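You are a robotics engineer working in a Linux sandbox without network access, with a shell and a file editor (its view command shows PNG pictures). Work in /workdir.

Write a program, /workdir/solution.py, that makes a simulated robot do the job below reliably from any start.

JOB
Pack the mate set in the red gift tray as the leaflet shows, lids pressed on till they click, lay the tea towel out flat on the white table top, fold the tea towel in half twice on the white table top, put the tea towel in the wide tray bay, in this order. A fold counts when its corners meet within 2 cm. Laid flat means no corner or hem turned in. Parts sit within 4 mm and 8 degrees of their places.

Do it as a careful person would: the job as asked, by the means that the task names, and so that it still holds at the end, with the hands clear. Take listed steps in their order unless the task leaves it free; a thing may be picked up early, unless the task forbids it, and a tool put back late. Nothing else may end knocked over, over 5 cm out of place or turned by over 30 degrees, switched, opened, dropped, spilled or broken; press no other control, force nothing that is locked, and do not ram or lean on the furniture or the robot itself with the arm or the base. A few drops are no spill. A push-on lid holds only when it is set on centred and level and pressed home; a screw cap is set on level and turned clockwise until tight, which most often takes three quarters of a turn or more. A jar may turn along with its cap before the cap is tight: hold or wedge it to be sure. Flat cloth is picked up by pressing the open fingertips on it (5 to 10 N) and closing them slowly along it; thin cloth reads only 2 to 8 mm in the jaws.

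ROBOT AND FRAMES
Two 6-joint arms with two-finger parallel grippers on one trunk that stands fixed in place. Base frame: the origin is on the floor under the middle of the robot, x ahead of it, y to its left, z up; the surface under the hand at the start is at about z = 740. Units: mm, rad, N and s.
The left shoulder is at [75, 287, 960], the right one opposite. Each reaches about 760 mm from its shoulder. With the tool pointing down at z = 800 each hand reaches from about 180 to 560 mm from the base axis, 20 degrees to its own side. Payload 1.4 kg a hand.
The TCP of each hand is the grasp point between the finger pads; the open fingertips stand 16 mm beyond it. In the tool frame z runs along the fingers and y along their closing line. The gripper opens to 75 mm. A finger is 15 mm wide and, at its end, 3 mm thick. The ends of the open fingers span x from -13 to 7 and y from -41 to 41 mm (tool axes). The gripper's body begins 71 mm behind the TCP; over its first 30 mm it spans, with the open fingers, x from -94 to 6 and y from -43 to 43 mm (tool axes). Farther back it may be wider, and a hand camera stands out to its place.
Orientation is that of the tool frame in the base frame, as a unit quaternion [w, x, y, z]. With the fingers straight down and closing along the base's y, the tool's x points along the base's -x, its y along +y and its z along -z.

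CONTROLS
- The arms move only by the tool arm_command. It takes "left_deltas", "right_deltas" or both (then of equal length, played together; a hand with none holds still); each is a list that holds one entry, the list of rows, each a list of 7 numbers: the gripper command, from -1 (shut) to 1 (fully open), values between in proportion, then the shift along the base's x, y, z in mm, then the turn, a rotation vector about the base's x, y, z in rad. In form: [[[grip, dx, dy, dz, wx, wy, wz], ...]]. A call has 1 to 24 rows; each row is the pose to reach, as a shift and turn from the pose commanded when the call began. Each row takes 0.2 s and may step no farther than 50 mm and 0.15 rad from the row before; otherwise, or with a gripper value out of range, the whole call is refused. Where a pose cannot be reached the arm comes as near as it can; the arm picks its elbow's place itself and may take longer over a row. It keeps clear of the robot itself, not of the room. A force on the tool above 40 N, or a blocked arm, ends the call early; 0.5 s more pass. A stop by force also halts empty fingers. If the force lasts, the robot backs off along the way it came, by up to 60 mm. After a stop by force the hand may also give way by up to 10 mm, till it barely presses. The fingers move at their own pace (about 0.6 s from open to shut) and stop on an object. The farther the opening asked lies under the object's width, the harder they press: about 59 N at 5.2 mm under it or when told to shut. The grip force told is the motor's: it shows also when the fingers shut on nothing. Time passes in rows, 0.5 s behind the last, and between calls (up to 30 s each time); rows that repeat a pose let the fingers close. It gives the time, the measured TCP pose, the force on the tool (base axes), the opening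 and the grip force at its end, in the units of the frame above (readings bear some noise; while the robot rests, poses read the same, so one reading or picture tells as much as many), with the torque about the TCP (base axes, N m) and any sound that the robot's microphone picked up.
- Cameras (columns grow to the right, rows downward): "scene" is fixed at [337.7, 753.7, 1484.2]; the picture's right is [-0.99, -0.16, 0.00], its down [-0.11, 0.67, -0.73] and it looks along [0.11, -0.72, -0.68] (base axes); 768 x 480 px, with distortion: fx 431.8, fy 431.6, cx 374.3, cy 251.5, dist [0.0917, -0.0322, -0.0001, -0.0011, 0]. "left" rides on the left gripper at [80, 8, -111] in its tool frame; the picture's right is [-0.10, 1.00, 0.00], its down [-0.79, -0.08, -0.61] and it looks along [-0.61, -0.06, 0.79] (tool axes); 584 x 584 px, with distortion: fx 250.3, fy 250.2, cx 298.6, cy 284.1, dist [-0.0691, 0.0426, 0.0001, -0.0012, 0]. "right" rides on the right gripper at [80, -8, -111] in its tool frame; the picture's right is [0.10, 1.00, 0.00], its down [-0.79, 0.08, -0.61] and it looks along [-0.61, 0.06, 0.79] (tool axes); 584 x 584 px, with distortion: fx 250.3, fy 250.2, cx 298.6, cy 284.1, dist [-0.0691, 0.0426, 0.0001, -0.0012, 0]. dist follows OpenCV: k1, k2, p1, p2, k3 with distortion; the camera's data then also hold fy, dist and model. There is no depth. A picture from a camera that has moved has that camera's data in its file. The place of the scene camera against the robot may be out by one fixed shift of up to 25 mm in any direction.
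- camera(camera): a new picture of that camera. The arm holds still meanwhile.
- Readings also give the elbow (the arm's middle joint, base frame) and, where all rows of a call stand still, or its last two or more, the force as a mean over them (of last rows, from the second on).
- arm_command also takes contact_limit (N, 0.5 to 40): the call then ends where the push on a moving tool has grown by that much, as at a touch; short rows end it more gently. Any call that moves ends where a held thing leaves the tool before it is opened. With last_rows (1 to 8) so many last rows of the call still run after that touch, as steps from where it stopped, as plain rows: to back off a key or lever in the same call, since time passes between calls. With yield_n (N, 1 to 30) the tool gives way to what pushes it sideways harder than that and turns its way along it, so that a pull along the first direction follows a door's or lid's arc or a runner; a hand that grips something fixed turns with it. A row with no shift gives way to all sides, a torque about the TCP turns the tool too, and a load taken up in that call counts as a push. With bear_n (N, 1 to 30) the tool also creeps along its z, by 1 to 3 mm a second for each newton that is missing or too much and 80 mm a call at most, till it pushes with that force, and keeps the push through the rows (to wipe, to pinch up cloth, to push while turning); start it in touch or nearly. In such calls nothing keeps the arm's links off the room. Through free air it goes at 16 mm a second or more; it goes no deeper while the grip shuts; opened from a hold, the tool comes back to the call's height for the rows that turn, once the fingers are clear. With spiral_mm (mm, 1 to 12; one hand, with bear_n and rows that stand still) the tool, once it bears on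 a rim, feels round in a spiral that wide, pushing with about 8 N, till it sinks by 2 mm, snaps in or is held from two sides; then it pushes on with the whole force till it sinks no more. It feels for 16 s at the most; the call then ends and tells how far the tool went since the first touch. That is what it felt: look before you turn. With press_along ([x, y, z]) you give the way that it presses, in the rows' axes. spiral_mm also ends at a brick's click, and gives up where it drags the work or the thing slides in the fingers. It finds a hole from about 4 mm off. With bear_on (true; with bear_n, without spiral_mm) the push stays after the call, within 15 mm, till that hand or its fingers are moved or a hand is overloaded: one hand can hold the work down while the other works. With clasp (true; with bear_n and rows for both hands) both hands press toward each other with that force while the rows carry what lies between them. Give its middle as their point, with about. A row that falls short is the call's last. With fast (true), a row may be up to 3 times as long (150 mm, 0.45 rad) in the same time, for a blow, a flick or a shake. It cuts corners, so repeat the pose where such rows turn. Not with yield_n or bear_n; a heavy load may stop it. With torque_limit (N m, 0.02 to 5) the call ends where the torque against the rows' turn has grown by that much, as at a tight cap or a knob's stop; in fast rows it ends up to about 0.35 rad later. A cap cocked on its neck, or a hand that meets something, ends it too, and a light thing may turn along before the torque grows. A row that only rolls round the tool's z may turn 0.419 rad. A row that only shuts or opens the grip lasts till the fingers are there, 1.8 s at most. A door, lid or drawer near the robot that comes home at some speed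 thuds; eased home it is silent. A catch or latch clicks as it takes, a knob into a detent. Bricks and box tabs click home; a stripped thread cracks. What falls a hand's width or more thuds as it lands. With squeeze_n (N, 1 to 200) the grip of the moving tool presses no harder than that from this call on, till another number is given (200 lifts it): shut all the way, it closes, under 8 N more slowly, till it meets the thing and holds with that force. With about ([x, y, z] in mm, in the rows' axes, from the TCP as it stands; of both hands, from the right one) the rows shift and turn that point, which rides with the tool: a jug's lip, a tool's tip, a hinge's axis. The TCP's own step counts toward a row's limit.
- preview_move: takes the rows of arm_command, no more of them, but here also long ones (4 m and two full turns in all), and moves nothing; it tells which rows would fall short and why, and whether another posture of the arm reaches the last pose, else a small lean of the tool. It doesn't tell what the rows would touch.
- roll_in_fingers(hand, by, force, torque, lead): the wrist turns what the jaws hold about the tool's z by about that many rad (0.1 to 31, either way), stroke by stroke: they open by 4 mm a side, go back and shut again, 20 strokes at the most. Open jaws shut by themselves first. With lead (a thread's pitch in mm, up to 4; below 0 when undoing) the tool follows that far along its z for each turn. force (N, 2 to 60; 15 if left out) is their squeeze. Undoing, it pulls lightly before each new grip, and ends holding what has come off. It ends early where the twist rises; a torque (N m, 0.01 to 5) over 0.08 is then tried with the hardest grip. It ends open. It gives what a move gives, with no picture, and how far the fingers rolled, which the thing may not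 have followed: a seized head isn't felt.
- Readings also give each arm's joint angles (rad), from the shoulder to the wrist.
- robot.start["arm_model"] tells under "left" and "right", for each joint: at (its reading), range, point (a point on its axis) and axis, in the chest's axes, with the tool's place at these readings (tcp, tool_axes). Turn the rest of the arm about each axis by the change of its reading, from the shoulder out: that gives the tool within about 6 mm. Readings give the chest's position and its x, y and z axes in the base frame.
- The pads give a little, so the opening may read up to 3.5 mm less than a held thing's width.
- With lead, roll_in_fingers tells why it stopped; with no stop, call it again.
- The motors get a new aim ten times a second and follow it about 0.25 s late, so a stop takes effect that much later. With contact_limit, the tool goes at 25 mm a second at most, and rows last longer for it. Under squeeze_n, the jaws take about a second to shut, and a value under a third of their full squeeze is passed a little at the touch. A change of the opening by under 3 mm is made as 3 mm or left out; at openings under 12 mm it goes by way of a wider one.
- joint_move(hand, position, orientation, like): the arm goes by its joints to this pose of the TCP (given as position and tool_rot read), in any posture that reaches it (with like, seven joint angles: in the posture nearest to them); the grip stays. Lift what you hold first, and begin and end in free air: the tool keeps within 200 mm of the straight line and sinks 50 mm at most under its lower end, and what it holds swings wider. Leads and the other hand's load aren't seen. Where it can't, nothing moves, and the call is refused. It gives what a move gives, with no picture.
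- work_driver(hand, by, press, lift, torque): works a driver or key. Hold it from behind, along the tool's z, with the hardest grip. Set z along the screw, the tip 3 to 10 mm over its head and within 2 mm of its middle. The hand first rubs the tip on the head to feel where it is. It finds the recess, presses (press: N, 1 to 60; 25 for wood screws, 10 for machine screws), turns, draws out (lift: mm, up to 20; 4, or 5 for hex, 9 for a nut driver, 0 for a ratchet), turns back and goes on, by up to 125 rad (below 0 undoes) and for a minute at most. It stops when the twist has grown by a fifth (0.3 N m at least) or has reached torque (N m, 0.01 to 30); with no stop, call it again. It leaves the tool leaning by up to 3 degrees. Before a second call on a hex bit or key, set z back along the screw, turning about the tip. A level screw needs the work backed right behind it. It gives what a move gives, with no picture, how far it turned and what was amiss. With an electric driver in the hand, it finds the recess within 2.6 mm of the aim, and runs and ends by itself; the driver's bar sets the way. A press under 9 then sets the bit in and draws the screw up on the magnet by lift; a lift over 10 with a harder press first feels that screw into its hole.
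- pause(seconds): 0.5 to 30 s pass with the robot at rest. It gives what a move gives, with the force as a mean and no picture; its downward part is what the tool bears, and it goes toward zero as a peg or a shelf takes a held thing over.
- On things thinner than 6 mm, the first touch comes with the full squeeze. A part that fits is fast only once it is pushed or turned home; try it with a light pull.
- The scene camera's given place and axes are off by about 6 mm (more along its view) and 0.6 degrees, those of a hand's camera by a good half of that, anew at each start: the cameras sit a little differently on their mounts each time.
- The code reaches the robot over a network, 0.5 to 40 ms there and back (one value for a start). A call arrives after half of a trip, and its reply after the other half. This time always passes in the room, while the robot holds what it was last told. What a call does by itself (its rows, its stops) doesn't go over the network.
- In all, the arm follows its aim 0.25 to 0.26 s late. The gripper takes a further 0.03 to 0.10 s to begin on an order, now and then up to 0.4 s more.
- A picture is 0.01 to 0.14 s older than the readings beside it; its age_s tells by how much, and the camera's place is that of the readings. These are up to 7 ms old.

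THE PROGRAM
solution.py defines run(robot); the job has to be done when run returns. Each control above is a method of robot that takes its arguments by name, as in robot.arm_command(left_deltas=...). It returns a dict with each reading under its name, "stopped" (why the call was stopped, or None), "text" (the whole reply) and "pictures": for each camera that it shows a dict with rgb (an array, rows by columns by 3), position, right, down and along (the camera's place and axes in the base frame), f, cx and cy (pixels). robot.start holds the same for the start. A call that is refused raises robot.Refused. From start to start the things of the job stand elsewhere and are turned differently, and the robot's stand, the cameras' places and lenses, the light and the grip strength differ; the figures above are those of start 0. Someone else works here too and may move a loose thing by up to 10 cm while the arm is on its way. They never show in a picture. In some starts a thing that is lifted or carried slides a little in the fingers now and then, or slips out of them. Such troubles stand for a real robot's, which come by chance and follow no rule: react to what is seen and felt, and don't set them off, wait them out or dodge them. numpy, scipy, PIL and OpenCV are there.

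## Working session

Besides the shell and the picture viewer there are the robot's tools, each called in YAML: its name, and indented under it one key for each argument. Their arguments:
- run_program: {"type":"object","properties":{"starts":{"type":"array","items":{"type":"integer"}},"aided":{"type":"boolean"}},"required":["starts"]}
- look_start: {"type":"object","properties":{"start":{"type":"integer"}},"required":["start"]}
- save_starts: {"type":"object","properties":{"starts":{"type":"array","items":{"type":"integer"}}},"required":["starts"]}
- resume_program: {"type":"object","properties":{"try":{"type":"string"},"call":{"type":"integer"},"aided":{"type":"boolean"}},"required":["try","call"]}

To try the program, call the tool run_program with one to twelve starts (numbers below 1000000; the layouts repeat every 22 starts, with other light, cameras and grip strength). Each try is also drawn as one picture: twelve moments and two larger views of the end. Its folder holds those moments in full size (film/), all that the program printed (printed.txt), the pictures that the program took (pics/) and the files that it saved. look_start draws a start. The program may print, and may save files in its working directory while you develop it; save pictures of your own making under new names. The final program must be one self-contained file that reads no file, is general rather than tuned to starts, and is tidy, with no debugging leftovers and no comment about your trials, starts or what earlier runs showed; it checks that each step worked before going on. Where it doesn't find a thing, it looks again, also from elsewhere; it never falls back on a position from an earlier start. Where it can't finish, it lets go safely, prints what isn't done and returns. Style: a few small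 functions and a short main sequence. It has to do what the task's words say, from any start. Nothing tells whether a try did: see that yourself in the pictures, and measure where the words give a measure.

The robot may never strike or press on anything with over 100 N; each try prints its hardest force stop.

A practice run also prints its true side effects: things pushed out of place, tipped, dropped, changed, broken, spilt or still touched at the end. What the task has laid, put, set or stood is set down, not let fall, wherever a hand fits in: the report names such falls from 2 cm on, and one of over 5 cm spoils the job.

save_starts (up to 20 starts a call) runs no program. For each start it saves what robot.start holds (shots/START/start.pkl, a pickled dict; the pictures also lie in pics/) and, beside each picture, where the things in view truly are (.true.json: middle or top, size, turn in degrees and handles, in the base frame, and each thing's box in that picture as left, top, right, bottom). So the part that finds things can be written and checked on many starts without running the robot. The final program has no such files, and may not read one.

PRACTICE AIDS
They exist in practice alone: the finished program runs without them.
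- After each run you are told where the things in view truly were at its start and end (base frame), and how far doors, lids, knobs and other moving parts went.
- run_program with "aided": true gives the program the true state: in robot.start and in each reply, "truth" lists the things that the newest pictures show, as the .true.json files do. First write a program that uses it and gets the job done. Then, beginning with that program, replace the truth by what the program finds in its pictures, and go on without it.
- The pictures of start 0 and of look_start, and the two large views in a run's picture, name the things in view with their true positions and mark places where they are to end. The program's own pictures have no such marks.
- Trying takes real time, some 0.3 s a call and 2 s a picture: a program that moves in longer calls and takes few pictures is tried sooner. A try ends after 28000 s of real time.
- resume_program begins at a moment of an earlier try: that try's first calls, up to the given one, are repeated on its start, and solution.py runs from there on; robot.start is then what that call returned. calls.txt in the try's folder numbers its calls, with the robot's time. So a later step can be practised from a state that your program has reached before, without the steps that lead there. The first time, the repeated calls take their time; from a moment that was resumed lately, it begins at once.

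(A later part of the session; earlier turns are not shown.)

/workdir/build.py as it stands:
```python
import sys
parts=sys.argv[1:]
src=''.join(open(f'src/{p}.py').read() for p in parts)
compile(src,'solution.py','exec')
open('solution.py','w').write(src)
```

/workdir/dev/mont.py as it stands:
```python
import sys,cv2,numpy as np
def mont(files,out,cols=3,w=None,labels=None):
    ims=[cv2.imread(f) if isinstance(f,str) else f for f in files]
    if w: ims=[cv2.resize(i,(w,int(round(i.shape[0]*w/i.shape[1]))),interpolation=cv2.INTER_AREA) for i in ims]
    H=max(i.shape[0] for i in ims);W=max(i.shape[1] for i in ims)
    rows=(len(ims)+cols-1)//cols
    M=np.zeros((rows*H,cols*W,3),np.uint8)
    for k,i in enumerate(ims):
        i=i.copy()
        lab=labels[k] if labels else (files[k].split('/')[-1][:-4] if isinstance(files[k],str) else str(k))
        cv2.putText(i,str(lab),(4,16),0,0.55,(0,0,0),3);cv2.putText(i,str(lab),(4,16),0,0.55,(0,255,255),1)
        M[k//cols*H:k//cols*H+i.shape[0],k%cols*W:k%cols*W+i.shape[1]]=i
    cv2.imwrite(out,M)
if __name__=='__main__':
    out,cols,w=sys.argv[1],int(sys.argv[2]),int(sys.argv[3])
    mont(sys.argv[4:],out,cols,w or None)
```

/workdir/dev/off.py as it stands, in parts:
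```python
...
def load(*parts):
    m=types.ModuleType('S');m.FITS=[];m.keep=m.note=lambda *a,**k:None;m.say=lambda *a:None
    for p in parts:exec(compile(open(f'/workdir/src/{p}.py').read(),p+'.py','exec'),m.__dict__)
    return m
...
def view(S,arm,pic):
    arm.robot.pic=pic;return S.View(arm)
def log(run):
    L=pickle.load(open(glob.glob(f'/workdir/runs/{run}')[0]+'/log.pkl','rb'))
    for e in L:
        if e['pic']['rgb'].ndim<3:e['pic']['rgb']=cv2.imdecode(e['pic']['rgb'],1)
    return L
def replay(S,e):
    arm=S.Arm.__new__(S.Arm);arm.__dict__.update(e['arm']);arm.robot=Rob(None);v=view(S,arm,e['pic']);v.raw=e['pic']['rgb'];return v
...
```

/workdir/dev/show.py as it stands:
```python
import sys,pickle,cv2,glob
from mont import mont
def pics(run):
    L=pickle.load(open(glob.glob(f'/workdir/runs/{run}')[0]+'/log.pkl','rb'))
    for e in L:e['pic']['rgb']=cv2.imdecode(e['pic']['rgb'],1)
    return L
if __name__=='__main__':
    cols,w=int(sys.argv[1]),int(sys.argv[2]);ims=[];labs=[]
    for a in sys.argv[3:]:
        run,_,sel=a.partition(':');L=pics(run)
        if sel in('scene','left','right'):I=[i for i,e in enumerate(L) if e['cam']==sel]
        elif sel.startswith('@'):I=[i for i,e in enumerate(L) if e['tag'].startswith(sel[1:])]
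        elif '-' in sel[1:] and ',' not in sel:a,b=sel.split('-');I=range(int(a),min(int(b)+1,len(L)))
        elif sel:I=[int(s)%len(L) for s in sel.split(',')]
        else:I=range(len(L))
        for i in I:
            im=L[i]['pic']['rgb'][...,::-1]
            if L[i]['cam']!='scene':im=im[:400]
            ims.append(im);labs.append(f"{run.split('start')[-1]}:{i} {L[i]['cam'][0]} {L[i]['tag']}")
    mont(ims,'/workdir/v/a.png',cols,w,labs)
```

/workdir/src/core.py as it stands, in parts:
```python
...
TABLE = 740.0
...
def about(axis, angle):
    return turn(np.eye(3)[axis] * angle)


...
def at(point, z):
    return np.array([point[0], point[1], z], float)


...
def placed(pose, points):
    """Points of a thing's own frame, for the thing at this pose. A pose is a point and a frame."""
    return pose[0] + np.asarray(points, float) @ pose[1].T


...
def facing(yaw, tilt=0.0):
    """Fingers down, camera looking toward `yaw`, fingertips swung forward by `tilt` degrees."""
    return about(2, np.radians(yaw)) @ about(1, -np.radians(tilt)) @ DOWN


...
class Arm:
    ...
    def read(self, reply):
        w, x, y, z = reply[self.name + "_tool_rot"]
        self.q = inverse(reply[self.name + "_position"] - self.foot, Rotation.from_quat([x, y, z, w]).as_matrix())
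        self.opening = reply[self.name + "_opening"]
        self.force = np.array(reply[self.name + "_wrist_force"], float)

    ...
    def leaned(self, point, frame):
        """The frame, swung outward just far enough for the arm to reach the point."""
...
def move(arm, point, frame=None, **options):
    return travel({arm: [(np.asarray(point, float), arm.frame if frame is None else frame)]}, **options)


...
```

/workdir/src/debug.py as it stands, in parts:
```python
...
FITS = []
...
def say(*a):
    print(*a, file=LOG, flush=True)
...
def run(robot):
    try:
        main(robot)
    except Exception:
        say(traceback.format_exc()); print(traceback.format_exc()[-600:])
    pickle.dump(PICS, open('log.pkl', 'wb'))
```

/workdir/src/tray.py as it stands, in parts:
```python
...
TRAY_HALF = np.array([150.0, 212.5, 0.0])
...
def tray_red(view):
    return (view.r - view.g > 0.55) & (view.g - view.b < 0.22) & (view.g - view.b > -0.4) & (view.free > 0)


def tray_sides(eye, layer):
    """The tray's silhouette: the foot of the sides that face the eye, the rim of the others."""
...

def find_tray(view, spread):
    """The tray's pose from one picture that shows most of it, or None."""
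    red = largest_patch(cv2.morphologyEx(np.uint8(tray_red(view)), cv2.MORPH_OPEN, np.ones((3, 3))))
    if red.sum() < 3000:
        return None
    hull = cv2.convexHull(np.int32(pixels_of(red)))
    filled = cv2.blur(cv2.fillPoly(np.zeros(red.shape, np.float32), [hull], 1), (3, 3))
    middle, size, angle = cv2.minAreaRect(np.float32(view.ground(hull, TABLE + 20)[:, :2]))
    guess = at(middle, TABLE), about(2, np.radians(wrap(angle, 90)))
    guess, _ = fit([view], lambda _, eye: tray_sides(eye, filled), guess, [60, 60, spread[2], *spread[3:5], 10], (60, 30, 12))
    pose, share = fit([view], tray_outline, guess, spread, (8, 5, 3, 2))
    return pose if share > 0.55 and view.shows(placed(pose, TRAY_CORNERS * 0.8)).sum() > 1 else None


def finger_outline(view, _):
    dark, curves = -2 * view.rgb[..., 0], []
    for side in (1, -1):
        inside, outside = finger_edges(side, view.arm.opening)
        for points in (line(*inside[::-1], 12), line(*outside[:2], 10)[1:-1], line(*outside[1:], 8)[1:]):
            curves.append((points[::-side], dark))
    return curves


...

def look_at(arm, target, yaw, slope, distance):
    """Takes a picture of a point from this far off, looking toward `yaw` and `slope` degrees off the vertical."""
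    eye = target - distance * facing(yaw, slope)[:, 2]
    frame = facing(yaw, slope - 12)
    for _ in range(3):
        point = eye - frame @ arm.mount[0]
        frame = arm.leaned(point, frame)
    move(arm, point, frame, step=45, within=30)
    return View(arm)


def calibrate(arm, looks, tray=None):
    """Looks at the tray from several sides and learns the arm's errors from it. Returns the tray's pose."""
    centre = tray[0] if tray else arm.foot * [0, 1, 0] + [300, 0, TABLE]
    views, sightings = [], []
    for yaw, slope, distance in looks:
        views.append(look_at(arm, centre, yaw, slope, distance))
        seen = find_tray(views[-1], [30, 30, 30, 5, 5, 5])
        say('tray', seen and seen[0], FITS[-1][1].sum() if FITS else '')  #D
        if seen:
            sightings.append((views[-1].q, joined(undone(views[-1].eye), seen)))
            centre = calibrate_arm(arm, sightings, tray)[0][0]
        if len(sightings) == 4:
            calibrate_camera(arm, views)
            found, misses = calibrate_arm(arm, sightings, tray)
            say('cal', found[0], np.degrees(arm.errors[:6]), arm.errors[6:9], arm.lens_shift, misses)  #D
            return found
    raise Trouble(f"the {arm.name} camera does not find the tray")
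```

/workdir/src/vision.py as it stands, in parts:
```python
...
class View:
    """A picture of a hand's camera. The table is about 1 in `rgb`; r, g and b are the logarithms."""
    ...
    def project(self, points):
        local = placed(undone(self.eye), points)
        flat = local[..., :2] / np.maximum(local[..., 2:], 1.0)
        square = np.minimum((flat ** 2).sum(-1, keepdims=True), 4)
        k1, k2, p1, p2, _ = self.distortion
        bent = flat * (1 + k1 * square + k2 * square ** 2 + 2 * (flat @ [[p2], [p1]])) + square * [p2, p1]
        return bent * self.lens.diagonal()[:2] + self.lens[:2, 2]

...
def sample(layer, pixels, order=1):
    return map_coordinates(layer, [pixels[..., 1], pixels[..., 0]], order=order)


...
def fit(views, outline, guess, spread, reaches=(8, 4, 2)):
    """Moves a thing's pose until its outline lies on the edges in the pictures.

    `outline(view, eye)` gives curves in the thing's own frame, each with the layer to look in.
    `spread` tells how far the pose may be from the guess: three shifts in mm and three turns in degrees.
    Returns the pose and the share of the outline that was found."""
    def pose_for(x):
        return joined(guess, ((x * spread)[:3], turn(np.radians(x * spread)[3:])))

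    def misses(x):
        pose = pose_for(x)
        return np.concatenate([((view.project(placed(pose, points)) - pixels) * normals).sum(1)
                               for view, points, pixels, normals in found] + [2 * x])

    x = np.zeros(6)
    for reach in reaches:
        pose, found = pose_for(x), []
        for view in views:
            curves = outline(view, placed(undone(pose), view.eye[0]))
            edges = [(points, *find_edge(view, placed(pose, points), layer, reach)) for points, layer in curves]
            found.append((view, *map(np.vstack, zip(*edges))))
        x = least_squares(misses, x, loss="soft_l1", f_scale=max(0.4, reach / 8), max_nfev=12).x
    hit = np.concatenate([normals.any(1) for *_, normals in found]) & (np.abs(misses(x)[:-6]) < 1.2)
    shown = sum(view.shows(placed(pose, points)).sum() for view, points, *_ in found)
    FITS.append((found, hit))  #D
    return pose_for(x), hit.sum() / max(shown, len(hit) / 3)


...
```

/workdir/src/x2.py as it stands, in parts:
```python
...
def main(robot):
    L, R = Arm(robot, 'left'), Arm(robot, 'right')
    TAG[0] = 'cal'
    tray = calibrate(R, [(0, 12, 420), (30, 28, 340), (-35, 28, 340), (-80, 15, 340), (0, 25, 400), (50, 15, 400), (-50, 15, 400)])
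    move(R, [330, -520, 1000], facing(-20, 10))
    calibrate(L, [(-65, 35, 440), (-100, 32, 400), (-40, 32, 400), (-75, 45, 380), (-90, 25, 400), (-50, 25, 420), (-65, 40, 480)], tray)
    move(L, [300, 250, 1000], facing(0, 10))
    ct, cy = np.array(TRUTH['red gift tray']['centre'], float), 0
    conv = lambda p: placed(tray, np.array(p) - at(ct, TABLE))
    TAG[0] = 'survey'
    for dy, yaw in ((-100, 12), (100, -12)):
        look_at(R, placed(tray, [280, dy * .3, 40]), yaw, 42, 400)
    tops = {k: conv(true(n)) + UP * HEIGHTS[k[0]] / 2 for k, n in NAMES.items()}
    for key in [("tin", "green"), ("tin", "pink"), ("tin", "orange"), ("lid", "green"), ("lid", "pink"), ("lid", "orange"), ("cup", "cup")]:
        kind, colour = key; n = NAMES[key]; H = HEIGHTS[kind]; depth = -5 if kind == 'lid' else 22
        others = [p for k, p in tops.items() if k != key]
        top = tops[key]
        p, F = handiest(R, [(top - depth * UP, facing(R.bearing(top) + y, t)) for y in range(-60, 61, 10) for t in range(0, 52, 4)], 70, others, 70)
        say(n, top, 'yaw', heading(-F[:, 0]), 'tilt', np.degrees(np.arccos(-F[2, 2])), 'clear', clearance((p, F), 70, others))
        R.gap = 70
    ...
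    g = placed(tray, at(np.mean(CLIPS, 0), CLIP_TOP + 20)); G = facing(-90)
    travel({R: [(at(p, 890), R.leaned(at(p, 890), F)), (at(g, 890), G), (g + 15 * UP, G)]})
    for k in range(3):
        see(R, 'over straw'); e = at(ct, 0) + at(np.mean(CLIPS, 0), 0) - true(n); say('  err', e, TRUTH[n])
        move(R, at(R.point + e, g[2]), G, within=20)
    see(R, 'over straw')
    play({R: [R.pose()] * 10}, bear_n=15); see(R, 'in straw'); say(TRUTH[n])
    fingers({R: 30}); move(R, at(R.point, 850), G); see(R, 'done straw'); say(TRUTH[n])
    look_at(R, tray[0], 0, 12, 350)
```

View /workdir/v/a.png

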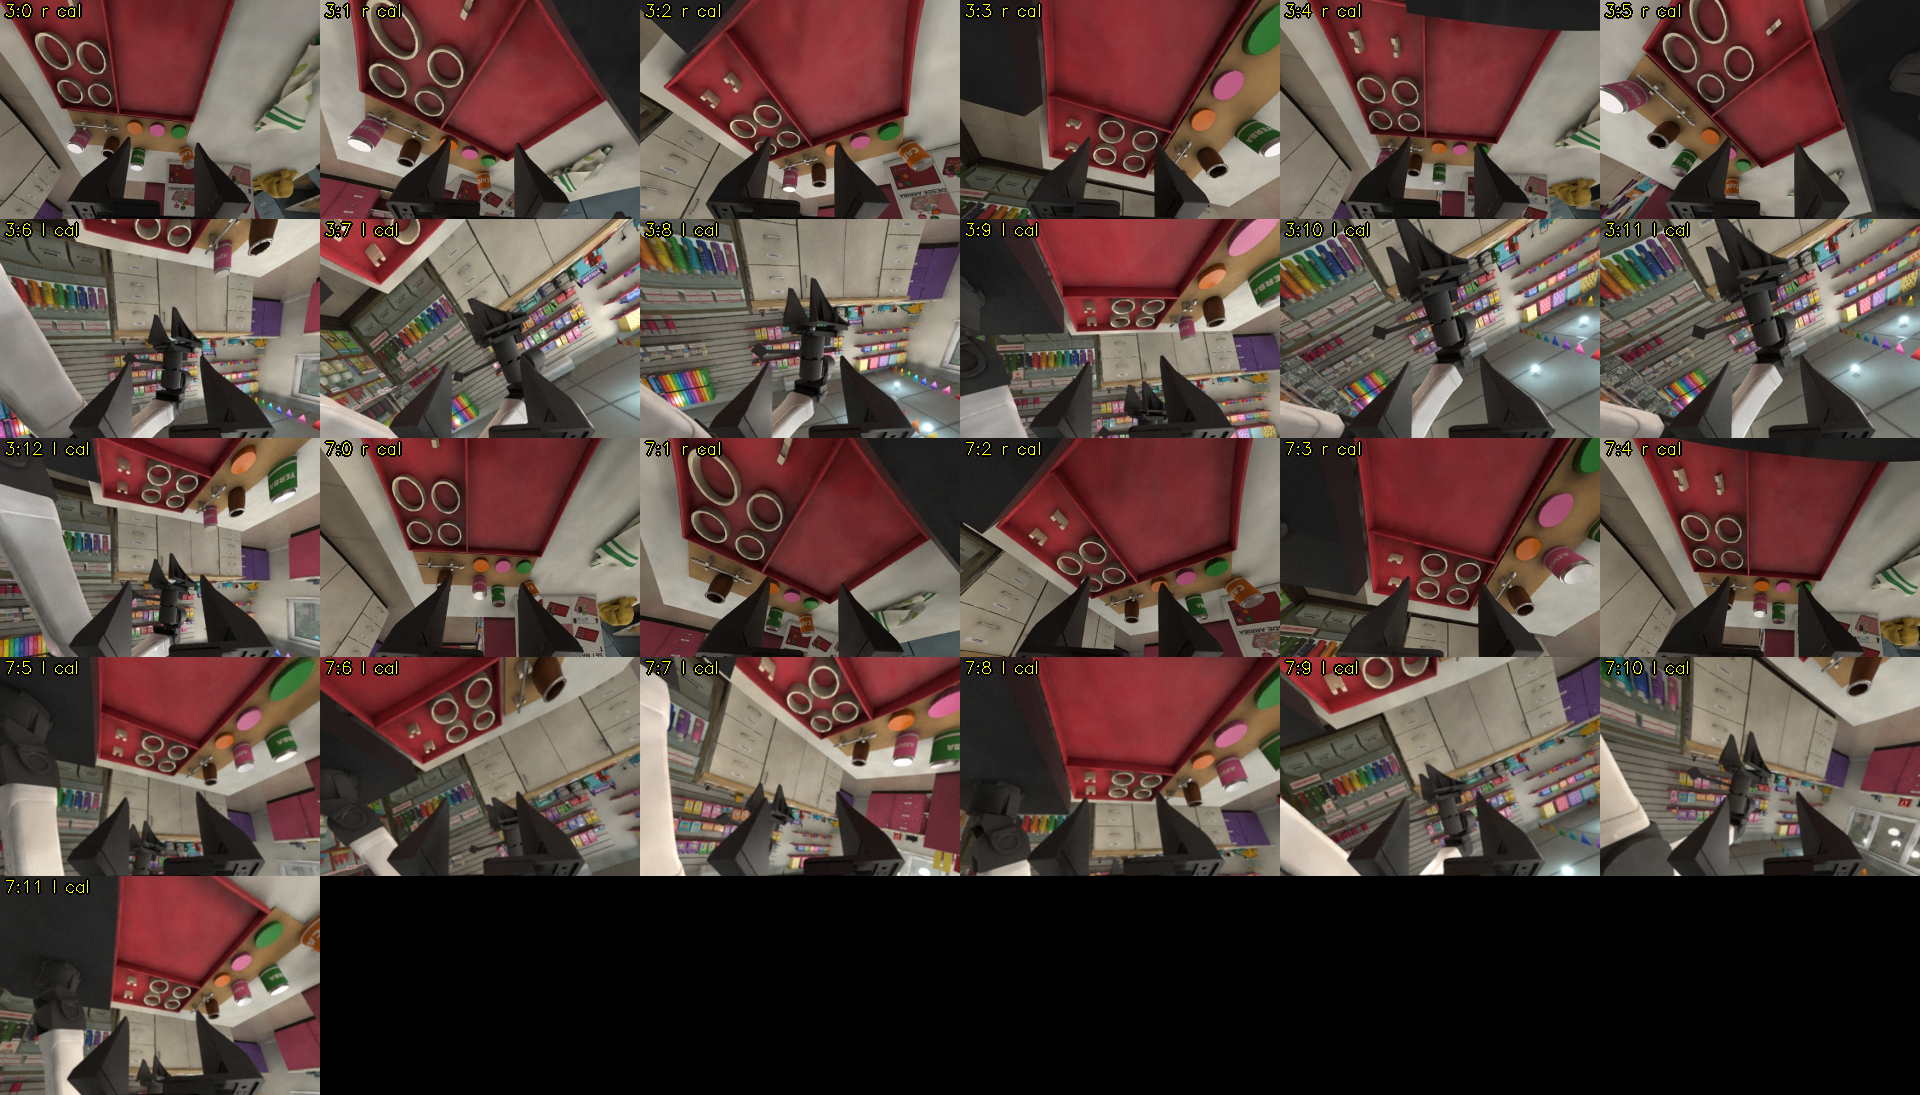

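```bash
cd /workdir && python3 - <<'E'
s=open('src/tray.py').read()
i=s.index('def find_tray');j=s.index('def finger_outline')
s=s[:i]+'''def find_tray(view, near):
    """The tray's pose from a picture that shows most of it within a hand's length of this point, or None."""
    steps = np.arange(-400, 401, 5.0)
    spots = np.stack(np.meshgrid(steps, steps, [0], indexing="ij"), -1)[:, :, 0]
    red = sample((tray_red(view) - 0.4) * view.free, view.project(at(near, TABLE + 25) + spots)).astype(np.float32)
    best = []
    for yaw in np.radians(np.arange(-24, 25, 4)):
        beyond = (np.abs(spots[26:-26, 26:-26] @ about(2, yaw)) - TRAY_HALF)[..., :2].max(-1)
        score = cv2.matchTemplate(red, np.float32(np.where(beyond < 0, 1, -1.0 * (beyond < 35))), cv2.TM_CCORR)
        best.append((score.max(), yaw, steps[54 + np.array(np.unravel_index(score.argmax(), score.shape))]))
    _, yaw, shift = max(best, key=lambda entry: entry[0])
    spread, smooth = [30, 30, 20, 5, 5, 5], cv2.blur(np.float32(tray_red(view)), (5, 5))
    guess = at(near[:2] + shift, TABLE), about(2, yaw)
    guess, _ = fit([view], lambda _, eye: tray_sides(eye, smooth), guess, spread, (24, 12))
    pose, share = fit([view], tray_outline, guess, spread, (10, 6, 3, 2))
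    return pose if share > 0.6 else None


'''+s[j:]
i=s.index('def look_at');j=s.index("        say('tray'")
s=s[:i]+'''def look_from(arm, point, yaw, tilt):
    move(arm, point, arm.leaned(point, facing(yaw, tilt)), step=45, within=30)
    return View(arm)


def calibrate(arm, tray=None):
    """Looks at the tray from several sides and learns the arm's errors from it. Returns the tray's pose."""
    centre = tray[0] if tray else np.array([330.0, -340.0, TABLE])
    views, sightings = [], []
    for *offset, yaw, tilt in TRAY_LOOKS[arm.name] * 2:
        views.append(look_from(arm, centre + offset, yaw, tilt))
        seen = find_tray(views[-1], centre)
'''+s[j:]
s=s.replace('''BAY = ''','''TRAY_LOOKS = {"right": [(-70, 0, 250, 0, 0), (-30, 20, 230, -85, 0), (-50, 10, 230, -30, 10), (-20, -40, 220, 35, 12),
                        (-10, -20, 260, 5, 15)],
              "left": [(-30, 250, 220, -75, 22), (-50, 200, 210, -50, 20), (30, 210, 190, -100, 22), (0, 160, 220, -75, 20),
                       (20, 280, 240, -85, 30)]}
BAY = ''')
open('src/tray.py','w').write(s)
s=open('src/x2.py').read()
s=s.replace("calibrate(R, [(0, 12, 420), (30, 28, 340), (-35, 28, 340), (-80, 15, 340), (0, 25, 400), (50, 15, 400), (-50, 15, 400)])","calibrate(R)")
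s=s.replace("calibrate(L, [(-65, 35, 440), (-100, 32, 400), (-40, 32, 400), (-75, 45, 380), (-90, 25, 400), (-50, 25, 420), (-65, 40, 480)], tray)","calibrate(L, tray)")
s=s.replace("move(R, [330, -520, 1000], facing(-20, 10))","move(R, [330, -580, 1000], facing(-30, 10))")
s=s.replace("look_at(R, placed(tray, [280, dy * .3, 40]), yaw, 42, 400)","look_from(R, placed(tray, [130, dy, 230]), yaw, 32)").replace("look_at(R, tray[0], 0, 12, 350)","look_from(R, tray[0] + [-50, -60, 240], 0, 0)")
open('src/x2.py','w').write(s)
E
cd dev; cat > t2.py <<'E'
from off import *
S=load('core','vision','tray')
for n in(0,3,7,12):
    txt=''
    for e in log(f'007_start{n}'):
        v=replay(S,e);p=S.find_tray(v,np.array([330,-340,740.]));txt+=f" {e['cam'][0]}{S.FITS[-1][1].sum()}{'+' if p else '-'}"
    print(txt)
E
python3 t2.py; cd ..; python3 build.py core vision tray parts debug x2
```

```text
 r369+ r355+ r311+ r343+ r394+ r364+ l15- l46- l0- l85- l0- l0- l355+
 r356+ r368+ r308+ r369+ r390+ r355+ l162+ l112+ l0- l339+ l0- l0- l355+
 r369+ r371+ r344+ r364+ r392+ l288+ l359+ l317+ l311+ l150+ l7- l299+
 r368+ r376+ r306+ r381+ r383+ r341+ l177+ l116+ l0- l372+ l0- l0- l353+
```

```bash
cd /workdir && sed -i 's/return pose if share > 0.6 else None/return pose if share > 0.65 else None/; ' src/tray.py && sed -i 's|max(shown, len(hit) / 3)|max(shown, len(hit) * 0.6)|' src/vision.py && python3 - <<'E'
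s=open('src/debug.py').read()
s=s.replace("print(traceback.format_exc()[-600:])","print(traceback.format_exc()[-150:])")
open('src/debug.py','w').write(s)
E
python3 build.py core vision tray parts debug x2
```

```text
(no output)
```

run_program:
  starts: [0,3,7,12]
  aided: true

```text
start 0: the program ran to its end; ended at 255 s after 242 calls; force stops 0; side effects: none; picture: runs/008_start0/film.png
truly, at the start (base frame, mm): green yerba tin middle [650.0, -295.0, 789.0], turned -90.0 degrees; pink sugar tin middle [650.0, -375.0, 789.0], turned -90.0 degrees; orange coffee tin middle [650.0, -215.0, 789.0], turned -90.0 degrees; wooden mate cup middle [675.0, -500.0, 785.0], turned 43.0 degrees; steel drinking straw middle [567.0, -509.0, 770.0], turned -90.0 degrees; green tin lid middle [568.0, -215.0, 754.0], turned -90.0 degrees; pink tin lid middle [568.0, -295.0, 754.0], turned -90.0 degrees; orange tin lid middle [568.0, -375.0, 754.0], turned -90.0 degrees; tea towel middle [382.0, 142.0, 766.0], its own corners [[357.0, 121.0, 741.0], [512.0, 183.0, 741.0], [450.0, 93.0, 749.0], [258.0, 61.0, 741.0]], 17% lying open; white table top top [570.0, -90.0, 740.0], turned -90.0 degrees; wide tray bay top [360.0, -301.0, 745.0], turned -90.0 degrees; red gift tray middle [360.0, -390.0, 757.0], turned -90.0 degrees; mate set board middle [610.0, -390.0, 758.0], turned -90.0 degrees
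truly, at the end (base frame, mm): green yerba tin middle [440.0, -468.0, 793.0], turned -110.0 degrees; pink sugar tin middle [443.0, -550.0, 794.0], turned -125.0 degrees; orange coffee tin middle [365.0, -473.0, 788.0], turned -131.0 degrees; wooden mate cup middle [367.0, -558.0, 784.0], turned 86.0 degrees; steel drinking straw middle [271.0, -519.0, 769.0], turned -90.0 degrees; green tin lid middle [447.0, -471.0, 828.0], turned -142.0 degrees; pink tin lid middle [435.0, -549.0, 829.0], turned -119.0 degrees; orange tin lid middle [365.0, -473.0, 831.0], turned -111.0 degrees; tea towel middle [382.0, 142.0, 766.0], its own corners [[357.0, 121.0, 741.0], [512.0, 183.0, 741.0], [450.0, 93.0, 749.0], [258.0, 61.0, 741.0]], 17% lying open; white table top top [570.0, -90.0, 740.0], turned -90.0 degrees; wide tray bay top [361.0, -302.0, 745.0], turned -90.0 degrees; red gift tray middle [361.0, -391.0, 757.0], turned -90.0 degrees; mate set board middle [611.0, -390.0, 758.0], turned -90.0 degrees

start 3: the program ran to its end; ended at 283 s after 259 calls; force stops 2, the hardest at 55 N; side effects: none; picture: runs/008_start3/film.png
truly, at the start (base frame, mm): green yerba tin middle [656.0, -364.0, 787.0], turned 65.0 degrees; pink sugar tin middle [577.0, -576.0, 789.0], turned 74.0 degrees; orange coffee tin middle [618.0, -161.0, 787.0], turned 132.0 degrees; wooden mate cup middle [600.0, -465.0, 785.0], turned -90.0 degrees; steel drinking straw middle [517.0, -510.0, 770.0], turned -90.0 degrees; green tin lid middle [518.0, -215.0, 754.0], turned -90.0 degrees; pink tin lid middle [518.0, -295.0, 754.0], turned -90.0 degrees; orange tin lid middle [518.0, -375.0, 754.0], turned -90.0 degrees; tea towel middle [360.0, 95.0, 769.0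], its own corners [[335.0, 73.0, 741.0], [496.0, 90.0, 741.0], [413.0, 27.0, 782.0], [222.0, 47.0, 741.0]], 17% lying open; white table top top [520.0, -90.0, 740.0], turned -90.0 degrees; wide tray bay top [310.0, -301.0, 745.0], turned -90.0 degrees; red gift tray middle [310.0, -390.0, 757.0], turned -90.0 degrees; mate set board middle [560.0, -390.0, 758.0], turned -90.0 degrees
truly, at the end (base frame, mm): green yerba tin middle [408.0, -474.0, 788.0], turned 45.0 degrees; pink sugar tin middle [372.0, -520.0, 787.0], turned 44.0 degrees; orange coffee tin middle [244.0, -524.0, 772.0], turned 90.0 degrees; wooden mate cup middle [318.0, -559.0, 784.0], turned -30.0 degrees; steel drinking straw middle [218.0, -494.0, 791.0], turned -89.0 degrees; green tin lid middle [408.0, -474.0, 831.0], turned -84.0 degrees; pink tin lid middle [380.0, -526.0, 826.0], turned -133.0 degrees; orange tin lid middle [320.0, -474.0, 773.0], turned -120.0 degrees; tea towel middle [360.0, 95.0, 769.0], its own corners [[335.0, 73.0, 741.0], [496.0, 90.0, 741.0], [413.0, 27.0, 782.0], [222.0, 47.0, 741.0]], 17% lying open; white table top top [520.0, -90.0, 740.0], turned -90.0 degrees; wide tray bay top [313.0, -303.0, 745.0], turned -90.0 degrees; red gift tray middle [313.0, -392.0, 757.0], turned -90.0 degrees; mate set board middle [560.0, -390.0, 758.0], turned -90.0 degrees

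start 7: the program ran to its end; ended at 276 s after 251 calls; force stops 0; side effects: none; picture: runs/008_start7/film.png
truly, at the start (base frame, mm): green yerba tin middle [653.0, -193.0, 787.0], turned 25.0 degrees; pink sugar tin middle [600.0, -275.0, 789.0], turned -90.0 degrees; orange coffee tin middle [618.0, -63.0, 787.0], turned 147.0 degrees; wooden mate cup middle [575.0, -405.0, 785.0], turned 17.0 degrees; steel drinking straw middle [517.0, -410.0, 770.0], turned -90.0 degrees; green tin lid middle [518.0, -115.0, 754.0], turned -90.0 degrees; pink tin lid middle [518.0, -195.0, 754.0], turned -90.0 degrees; orange tin lid middle [518.0, -275.0, 754.0], turned -90.0 degrees; tea towel middle [388.0, 191.0, 763.0], its own corners [[368.0, 174.0, 741.0], [525.0, 175.0, 741.0], [434.0, 114.0, 749.0], [222.0, 211.0, 742.0]], 19% lying open; white table top top [520.0, 10.0, 740.0], turned -90.0 degrees; wide tray bay top [310.0, -201.0, 745.0], turned -90.0 degrees; red gift tray middle [310.0, -290.0, 757.0], turned -90.0 degrees; mate set board middle [560.0, -290.0, 758.0], turned -90.0 degrees
truly, at the end (base frame, mm): green yerba tin middle [405.0, -373.0, 788.0], turned -1.0 degrees; pink sugar tin middle [406.0, -457.0, 788.0], turned -130.0 degrees; orange coffee tin middle [316.0, -373.0, 788.0], turned 142.0 degrees; wooden mate cup middle [316.0, -458.0, 784.0], turned -20.0 degrees; steel drinking straw middle [221.0, -422.0, 772.0], turned -92.0 degrees; green tin lid middle [414.0, -376.0, 833.0], turned -116.0 degrees; pink tin lid middle [406.0, -457.0, 831.0], turned -130.0 degrees; orange tin lid middle [316.0, -373.0, 831.0], turned -110.0 degrees; tea towel middle [388.0, 191.0, 763.0], its own corners [[368.0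, 174.0, 741.0], [525.0, 175.0, 741.0], [434.0, 114.0, 749.0], [222.0, 211.0, 742.0]], 19% lying open; white table top top [520.0, 10.0, 740.0], turned -90.0 degrees; wide tray bay top [311.0, -201.0, 745.0], turned -90.0 degrees; red gift tray middle [311.0, -290.0, 757.0], turned -90.0 degrees; mate set board middle [561.0, -290.0, 758.0], turned -90.0 degrees

start 12: the program ran to its end; ended at 263 s after 241 calls; force stops 0; side effects: none; picture: runs/008_start12/film.png
truly, at the start (base frame, mm): green yerba tin middle [600.0, -295.0, 789.0], turned -90.0 degrees; pink sugar tin middle [600.0, -375.0, 789.0], turned -90.0 degrees; orange coffee tin middle [600.0, -215.0, 789.0], turned -90.0 degrees; wooden mate cup middle [656.0, -498.0, 783.0], turned -96.0 degrees; steel drinking straw middle [518.0, -509.0, 770.0], turned -90.0 degrees; green tin lid middle [516.0, -168.0, 753.0], turned 18.0 degrees; pink tin lid middle [518.0, -295.0, 754.0], turned -90.0 degrees; orange tin lid middle [518.0, -375.0, 754.0], turned -90.0 degrees; tea towel middle [409.0, 132.0, 764.0], its own corners [[399.0, 112.0, 741.0], [532.0, 190.0, 741.0], [489.0, 76.0, 741.0], [299.0, 53.0, 741.0]], 18% lying open; white table top top [520.0, -90.0, 740.0], turned -90.0 degrees; wide tray bay top [310.0, -301.0, 745.0], turned -90.0 degrees; red gift tray middle [310.0, -390.0, 757.0], turned -90.0 degrees; mate set board middle [560.0, -390.0, 758.0], turned -90.0 degrees
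truly, at the end (base frame, mm): green yerba tin middle [391.0, -460.0, 793.0], turned -164.0 degrees; pink sugar tin middle [374.0, -523.0, 793.0], turned -143.0 degrees; orange coffee tin middle [327.0, -478.0, 801.0], turned -132.0 degrees; wooden mate cup middle [315.0, -558.0, 784.0], turned -49.0 degrees; steel drinking straw middle [221.0, -520.0, 769.0], turned -89.0 degrees; green tin lid middle [437.0, -388.0, 768.0], turned -81.0 degrees; pink tin lid middle [373.0, -529.0, 835.0], turned -124.0 degrees; orange tin lid middle [320.0, -467.0, 836.0], turned -137.0 degrees; tea towel middle [409.0, 132.0, 764.0], its own corners [[399.0, 112.0, 741.0], [532.0, 190.0, 741.0], [489.0, 76.0, 741.0], [299.0, 53.0, 741.0]], 18% lying open; white table top top [520.0, -90.0, 740.0], turned -90.0 degrees; wide tray bay top [311.0, -301.0, 745.0], turned -90.0 degrees; red gift tray middle [311.0, -390.0, 757.0], turned -90.0 degrees; mate set board middle [559.0, -390.0, 758.0], turned -90.0 degrees
```

```bash
cd /workdir && grep -E "^(cal)" runs/008_start*/log.txt | cut -c10-170; grep -vE "^(PIC|tray)" runs/008_start0/log.txt | sed -n '15,50p' | cut -c1-230; for s in 3 7 12; do echo; grep -E "^(  err|  true|green|pink|orange|wood|    >>)" runs/008_start$s/log.txt | cut -c1-140 | sed 's/  */ /g' | paste -sd'|' | cut -c1-2300; done
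```

```text
start0/log.txt:cal [ 373.9 -386.5  740. ] [ 0.   0.4 -0.4 -2.1  0.4  1.8] [-0.4  0.4  2.8] [ 0.   0.5 -0.7] [3.  5.  2.8 2.1]
start0/log.txt:cal [ 373.9 -386.5  740. ] [ 0.8  0.4  0.4  2.4 -0.9  0.9] [17.1  3.2 -0.2] [ 4.7  1.1 -0.8] [7.1 1.  1.1 6.1]
start12/log.txt:cal [ 318.6 -388.4  740. ] [ 0.  -0.2 -0.2 -1.2  0.4 -1.1] [-0.4  0.4  0.6] [-6.8 -0.3  4.3] [2.4 5.5 1.4 4.1]
start12/log.txt:cal [ 318.6 -388.4  740. ] [ 0.4  0.5  0.2  2.7  1.5 -2.4] [17.6  3.4 -0.9] [-4.8 -4.9  5.9] [4.2 0.8 3.9 3.8]
start3/log.txt:cal [ 308.2 -390.6  740. ] [-0.  -0.2  0.2  1.   0.5 -2.1] [-0.3  0.4  0.2] [ 5.1  1.1 -7.2] [2.4 4.7 2.2 4.5]
start3/log.txt:cal [ 308.2 -390.6  740. ] [-0.   0.3  0.   0.  -1.3  1.9] [-1.5  5.3 -0.6] [-1.6 -0.1  2.2] [3.9 1.1 2.  8.9]
start7/log.txt:cal [ 319.1 -279.9  740. ] [-0.   0.  -0.2 -1.3  3.   0.9] [-0.4  0.3 -1.4] [ 2.3 -1.8  3.6] [2.1 5.1 1.5 1.2]
start7/log.txt:cal [ 319.1 -279.9  740. ] [ 0.5  0.1 -0.1 -1.1  0.8 -5.4] [-8.  13.2  1.1] [ 0.6  3.1 -0.7] [3.2 1.6 1.3 4.9]
  t32.7 r34 r n5 [ 504.4 -287.2  970. ] e [ 4.3 -2.4  3.9] [-1.  -0.5  0.2] F [-1.3  0.3 -1. ] op 75.1  
green yerba tin [ 664.4 -293.   831.5] yaw 0.665913211524842 tilt 36.0 clear 6.636399694667531
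  t34.8 r36 r n7 [ 639.4 -293.3  881.5] e [-2.8 -0.9 -2.6] [-0.5  1.3 -0.4] F [-5.8  0.4 -1.1] op 70.0  
  t36.0 r38 r n2 [ 664.4 -293.   853.5] e [-1.3  0.4  0.7] [0.2 0.5 0. ] F [-8.5  0.3 -0.5] op 70.0  
  t37.1 r40 r n3 [ 664.4 -293.   809.5] e [1.9 2.3 1.6] [-0.2 -0.2  0.5] F [ 0.6 -0.7  1.8] op 70.0  
  t37.8 r41 r n1 [ 664.4 -293.   809.5] e [ 0.6 -0.6 -1.7] [-0.1 -0.1 -0.1] F [-3.5  0.1 -0.3] op 70.0  
  t39.8 r44 r n5 [ 664.8 -293.6  807.5] e [ 0.3 -0.6  0.8] [ 0.1 -0.1 -0.2] F [ 4.7  0.9 -0.2] op 53.7  
  t40.5 r46 r n1 [ 664.4 -293.   834.5] e [ -8.5   1.  -18.5] [-0.3  2.5  0.2] F [-4.   0.  -2.6] op 53.7  
  t41.3 r47 r n1 [ 664.4 -293.   834.5] e [ 4.4 -1.5  7.6] [-0.  -0.9 -0.3] F [ 4.   0.5 -2.3] op 53.7  
  t42.0 r48 r n1 [ 664.4 -293.   834.5] e [0.7 1.1 3.1] [ 0.  -0.3  0.3] F [ 5.6  0.6 -0.9] op 53.7  
  t45.2 r52 r n13 [ 467.4 -469.6  859.5] e [-1.4 -0.   3.4] [-0.   0.1 -0.2] F [-0.1 -0.2  0.5] op 53.7  
  err [ 2.9 -4.6  0. ] 30.0 0
  t46.1 r54 r n2 [ 468.6 -474.2  846.4] e [-2.1  2.  -9.7] [0.5 1.4 0.1] F [-0.1  0.7  0. ] op 53.7  
  err [ 1.9 -1.6  0. ] 4.0 2
  t46.9 r55 r n1 [ 467.9 -474.   839.3] e [ 1.3  0.1 -1.9] [0.2 0.3 0.1] F [ 0.7 -0.3 -2. ] op 53.7  
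  err [-0.1 -0.6  0. ] 4.0 1
  t47.6 r57 r n1 [ 468.7 -474.4  838. ] e [0.6 0.4 0.9] [-0.  -0.1  0. ] F [ 4.5 -1.1 -1.9] op 53.7  
  err [  -1.1   -0.6 -819. ]
  t66.2 r78 r n8 [ 469.  -474.4  838.4] e [ 3.5 -2.5 -9.2] [-0.2 -4.7  0.8] F [-1.   2.1  8.6] op 53.7 {'bear_n': 10, 'press_along': [0, 0, -1], 'spiral_mm': 4} 
    >> ['the right tool went since the first touch: [0.9, -0.3, 0.3]']
  true [100. -84. 810.] 4
  t67.7 r81 r n4 [ 472.5 -477.2  828.4] e [-3.9 -2.6 -7.9] [-0.6  1.6 -1. ] F [0.5 0.6 0.7] op 67.7  
  true [ 78. -83. 793.] 76 [ 360. -390.  757.]
  t68.7 r83 r n2 [ 468.1 -480.   880. ] e [ 1.8  0.  -0.6] [-0.4 -0.7  0.8] F [-0.3  0.3 -1.6] op 67.7  
pink sugar tin [ 664.  -373.   831.5] yaw -6.888890785895199 tilt 36.0 clear 54.74935712183957
  t70.8 r85 r n8 [ 639.2 -370.   881.5] e [-1.9 -0.4  1.2] [ 0.1  0.5 -0.3] F [-1.5  0.6  0.3] op 70.7  
  t71.8 r87 r n2 [ 629.8 -415.8  853.5] e [ 2.2 -1.2  3.5] [-0.  -0.3  0.3] F [ 1.  -0.5  1.4] op 70.7  
  t72.5 r87 r n1 [ 629.8 -415.8  853.5] e [-2.   0.4 -3.5] [-0.1  0.4 -0.3] F [ 4.3 -0.6  0. ] op 70.7  
  t73.2 r88 r n1 [ 629.8 -415.8  853.5] e [-0.9 -0.7 -1.9] [0.3 0.1 0.1] F [-2.5  0.3 -1.6] op 70.7  
  t74.3 r89 r n3 [ 629.8 -415.8  809.5] e [2.1 2.2 4.3] [-0.2 -0.3  0.3] F [ 2.6 -1.7  1.8] op 70.7  
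  t75.0 r90 r n1 [ 629.8 -415.8  809.5] e [ 0.2 -0.3 -0.1] [-0.1 -0.1 -0. ] F [3.8 0.  0.5] op 70.7  
  t77.1 r93 r n5 [ 629.6 -416.6  808.9] e [ 0.1  0.1 -0. ] [ 0.1  0.  -0.2] F [-0.1  0.6  1.9] op 53.4  
  t77.8 r95 r n1 [ 629.8 -415.8  834.5] e [ -9.7   2.5 -19.3] [ 0.1  3.  -0.1] F [-0.1  0.1 -4.2] op 53.4  
  t78.5 r96 r n1 [ 629.8 -415.8  834.5] e [ 4.6 -0.4  7.4] [ 0.2 -1.3  0.2] F [-0.8  0.2 -2.1] op 53.4  
  t79.3 r97 r n1 [ 629.8 -415.8  834.5] e [0.7 1.5 4.5] [-0.1 -0.1 -0.2] F [-0.2 -0.6 -0.3] op 53.4  
  t82.2 r100 r n12 [ 467.  -553.7  859.5] e [ 0.2 -0.8  2.8] [-0.4 -0.1 -0.3] F [-1.5  1.4  0.5] op 53.4  

green yerba tin [ 653.7 -359.5 829.5] yaw -5.720840807880402 tilt 36.0 clear 31.58585957700766| err [ 0.9 -3.6 0. ] 24.0 10| err [-3.1 -0.6 0. ] 19.0 10| err [0.9 0.4 0. ] 6.0 10| err [ 0.9 0.4 -818. ]| >> ['the right tool went since the first touch: [1.6, 0.2, -3.0]']| true [102. -84. 791.] 7| true [ 98. -83. 788.] 0 [ 313. -391. 757.]|pink sugar tin [ 577.9 -572.6 831.5] yaw -27.763804387560118 tilt 32.0 clear 26.288422632413685| err [-5.1 -3.7 0. ] 25.0 1| err [ 2.9 -3.7 0. ] 5.0 0| err [ 0.9 -0.7 0. ] 5.0 1| err [ -1.1 1.3 -820. ]| >> ['the right tool went since the first touch: [0.9, -1.2, 0.2]']| true [ 101. -172. 810.] 8| true [ 72. -151. 795.] 88 [ 313. -392. 757.]|orange coffee tin [ 612.8 -157.1 829.5] yaw 14.49867327373746 tilt 27.999999999999996 clear 59.02674263454935| err [-1.3 -5.6 0. ] 21.0 2| err [-0.3 0.4 0. ] 13.0 2| err [0.7 0.4 0. ] 7.0 2| err [ 0.7 1.4 -817. ]| >> ["right hand out of reach, approached as far as the arm can: row 8 (row 8: the arm would meet the robot's body; short by 0.0 mm and 0| true [ 4. -85. 810.] 4| true [ 8. -84. 808.] 9 [ 313. -392. 757.]|green tin lid [ 513.6 -212.5 762. ] yaw 10.91605987305007 tilt 0.0 clear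 12.893039091946576| err [ 4. -2. 0.] 27.0 1| err [-3. 3. 0.] 22.0 1| err [1. 0. 0.] 6.0 1| err [ 1. 0. -55.]| >> ['heard: snap']| true [ 98. -83. 831.] 0| true [ 98. -83. 831.] 0 [ 313. -392. 757.]|pink tin lid [ 514.7 -292.5 762. ] yaw 0.942668482203801 tilt 0.0 clear 13.035392980076466| err [-36. 31. 0.] 20.0 1| err [-1. 4. 0.] 11.0 1| err [0. 0. 0.] 7.0 1| err [ 0. -1. -54.]| true [ 75. -140. 827.] 4| true [ 75. -140. 827.] 4 [ 313. -392. 757.]|orange tin lid [ 515.9 -372.5 762. ] yaw -9.036728683541403 tilt 0.0 clear 15.87553097684264| err [ 1. -4. 0.] 26.0 2| err [1. 0. 0.] 17.0 2| err [-1. 1. 0.] 8.0 2| err [ 2. 0. -32.]| true [ 6. -84. 801.] 1| true [ 9. -84. 773.] 57 [ 313. -392. 757.]|wooden mate cup [ 599.2 -461.3 824.5] yaw -16.652959361758956 tilt 27.999999999999996 clear 28.990614067590762| err [-5.3 1.3 0. ] 21.0 4| err [-0.3 -1.7 0. ] 9.0 4| err [0.7 0.3 0. ] 6.0 4| err [ 0.7 0.3 -813. ]| >> ['the right tool went since the first touch: [1.2, -0.1, -2.6]']| true [ 7. -168. 785.] 1| true [ 8. -169. 784.] 0 [ 313. -392. 757.]| err [ -1.6 1.7 -814. ] {'name': 'steel drinking straw', 'centre': [221.0

green yerba tin [ 660.4 -177.1 829.5] yaw 11.569260053009765 tilt 36.0 clear 17.022843766677983| err [ 6.9 -8.6 0. ] 11.0 9| err [-0.1 0.4 0. ] 13.0 8| err [-1.1 1.4 0. ] 10.0 7| err [ 1.9 2.4 -818. ]| >> ['the right tool went since the first touch: [0.7, -0.5, 0.0]']| true [ 99. -84. 790.] 6| true [ 95. -82. 788.] 0 [ 310. -290. 757.]|pink sugar tin [ 608.8 -260. 831.5] yaw 4.171611680435737 tilt 24.000000000000004 clear 51.797349152039786| err [ 3.9 -9.7 0. ] 21.0 1| err [-2.1 -1.7 0. ] 16.0 0| err [-2.1 1.3 0. ] 8.0 0| err [ -0.1 -0.7 -818. ]| >> ['the right tool went since the first touch: [1.0, -0.5, 0.4]']| true [ 96. -167. 788.] 0| true [ 96. -167. 788.] 0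 [ 311. -290. 757.]|orange coffee tin [623.2 -47.7 829.5] yaw 24.13046912627 tilt 40.00000000000001 clear 58.002324399354166| err [ 1.7 -6.6 0. ] 24.0 2| err [-1.3 0.4 0. ] 16.0 3| err [ 2.7 -0.6 0. ] 7.0 2| err [ -1.3 1.4 -819. ]| >> ["right hand out of reach, approached as far as the arm can: row 8 (row 8: the arm would meet the robot's body; short by 0.0 mm and 0| true [ 7. -85. 810.] 5| true [ -2. -81. 798.] 13 [ 311. -290. 757.]|green tin lid [ 524.1 -101.4 762. ] yaw 23.168684319680725 tilt 11.999999999999988 clear 15.73306766475394| err [ 0. -3. 0.] 30.0 0| err [-1. -2. 0.] 15.0 1| err [ 1. -1. 0.] 8.0 1| err [ 0. 0. -54.]| true [102. -83. 832.] 20| true [104. -84. 833.] 25 [ 311. -290. 757.]|pink tin lid [ 525.5 -181.4 762. ] yaw 14.298358632641486 tilt 4.000000000000042 clear 13.491826598503785| err [ 3. -9. 0.] 20.0 1| err [-5. -1. 0.] 20.0 1| err [2. 0. 0.] 8.0 2| err [ 3. 1. -53.]| >> ['heard: snap']| true [ 96. -168. 831.] 0| true [ 96. -167. 831.] 0 [ 311. -290. 757.]|orange tin lid [ 526.8 -261.4 762. ] yaw 4.732199174769498 tilt 0.0 clear 19.0| err [ 4. -4. 0.] 26.0 1| err [ 2. -2. 0.] 13.0 1| err [-1. 0. 0.] 7.0 1| err [ 1. 1. -54.]| >> ['heard: snap']| true [ 6. -83. 831.] 1| true [ 6. -83. 831.] 0 [ 311. -290. 757.]|wooden mate cup [ 586. -390.4 824.5] yaw -9.748997263597552 tilt 19.999999999999993 clear 23.63846507605402| err [-4.3 -8.7 0. ] 22.0 2| err [ 2.7 -2.7 0. ] 8.0 3| err [0.7 1.3 0. ] 6.0 2| err [ 0.7 0.3 -816. ]| >> ['the right tool went since the first touch: [0.7, -0.7, -0.2]']| true [ 7. -168. 785.] 1| true [ 6. -168. 784.] 0 [ 311. -290. 757.]| err [ -5.6 -2.3 -800. ] 

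green yerba tin [ 609.3 -295.7 831.5] yaw 50.44468475185655 tilt 32.0 clear 12.052175905456092| err [-6.1 -4.6 0. ] 27.0 1| err [ 3.9 -2.6 0. ] 6.0 1| err [-0.1 -0.6 0. ] 5.0 0| err [ -1.1 0.4 -819. ]| >> ['the right tool went since the first touch: [0.8, -0.2, 0.0]']| true [105. -88. 811.] 7| true [ 80. -75. 793.] 75 [ 310. -390. 757.]|pink sugar tin [ 608.7 -375.7 831.5] yaw -7.858757164245227 tilt 24.000000000000004 clear 60.910507935985606| err [ 0.9 -3.7 0. ] 21.0 1| err [-1.1 1.3 0. ] 21.0 1| err [ 2.9 -0.7 0. ] 6.0 1| err [ 0.9 -0.7 -816. ]| >> ['the right tool went since the first touch: [0.8, -0.4, 0.1]']| true [ 102. -172. 811.] 3| true [ 59. -129. 788.] 121 [ 311. -390. 757.]|orange coffee tin [ 610. -215.7 831.5] yaw 8.710792076564388 tilt 24.000000000000004 clear 59.667053198054944| err [ 2.7 -7.6 0. ] 26.0 1| err [ 1.7 -2.6 0. ] 8.0 2| err [ 2.7 -1.6 0. ] 6.0 1| err [ 2.7 -1.6 -818. ]| >> ['the right tool went since the first touch: [1.1, -0.9, -0.1]']| true [ 2. -82. 810.] 1| true [ 6. -83. 808.] 10 [ 311. -390. 757.]|green tin lid [ 526.3 -168.1 761. ] yaw 15.7962859485914 tilt 4.000000000000042 clear 17.75020550190561| err [-9. 5. 0.] 29.0 15| err [-3. 2. 0.] 20.0 16| err [ 0. -1. 0.] 8.0 16| err [ 1. -1. -49.]| true [ 73. -72. 831.] 15| true [ 71. -73. 829.] 2 [ 311. -391. 757.]|pink tin lid [ 527.3 -295.1 762. ] yaw 0.6024153137221384 tilt 0.0 clear 12.990819791537987| err [-29. 32. 0.] 28.0 0| err [-4. 2. 0.] 10.0 0| err [0. 0. 0.] 8.0 1| err [ 0. -1. -54.]| true [ 73. -139. 827.] 3| true [ 66. -138. 826.] 15 [ 311. -390. 757.]|orange tin lid [ 526.7 -375.1 762. ] yaw 20.860222587937066 tilt 0.0 clear 19.0| err [5. 1. 0.] 26.0 1| err [ 2. -1. 0.] 20.0 1| err [-13. 7. 0.] 11.0 3| err [-14. 8. -40.]| true [ 25. -93. 844.] 5| true [ 10. -77. 836.] 43 [ 311.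 -390. 757.]|wooden mate cup [ 663.7 -499.2 822.5] yaw -18.258619193663392 tilt 44.0 clear 53.089288914100166| err [-3.3 -1.7 0. ] 34.0 9| err [-1.3 -2.7 0. ] 8.0 10| err [-0.3 -0.7 0. ] 5.0 10| err [ 0.7 1.3 -816. ]| >> ['the right tool went since the first touch: [3.2, 3.3, -17.9]', 'stopped in row 8 (right hand): it sank and bears again, or is held | true [ 8. -167. 787.] 8| true [ 5. -168. 784.] 0 [ 311. -391. 757.]| err [ -2.6 -2.3 -801. ] {'name': 'steel drinking straw', 'centre': [222
```

```bash
cd /workdir/dev; python3 show.py 6 330 008_start0:8-21 008_start0:43-52
```

```text
(no output)
```

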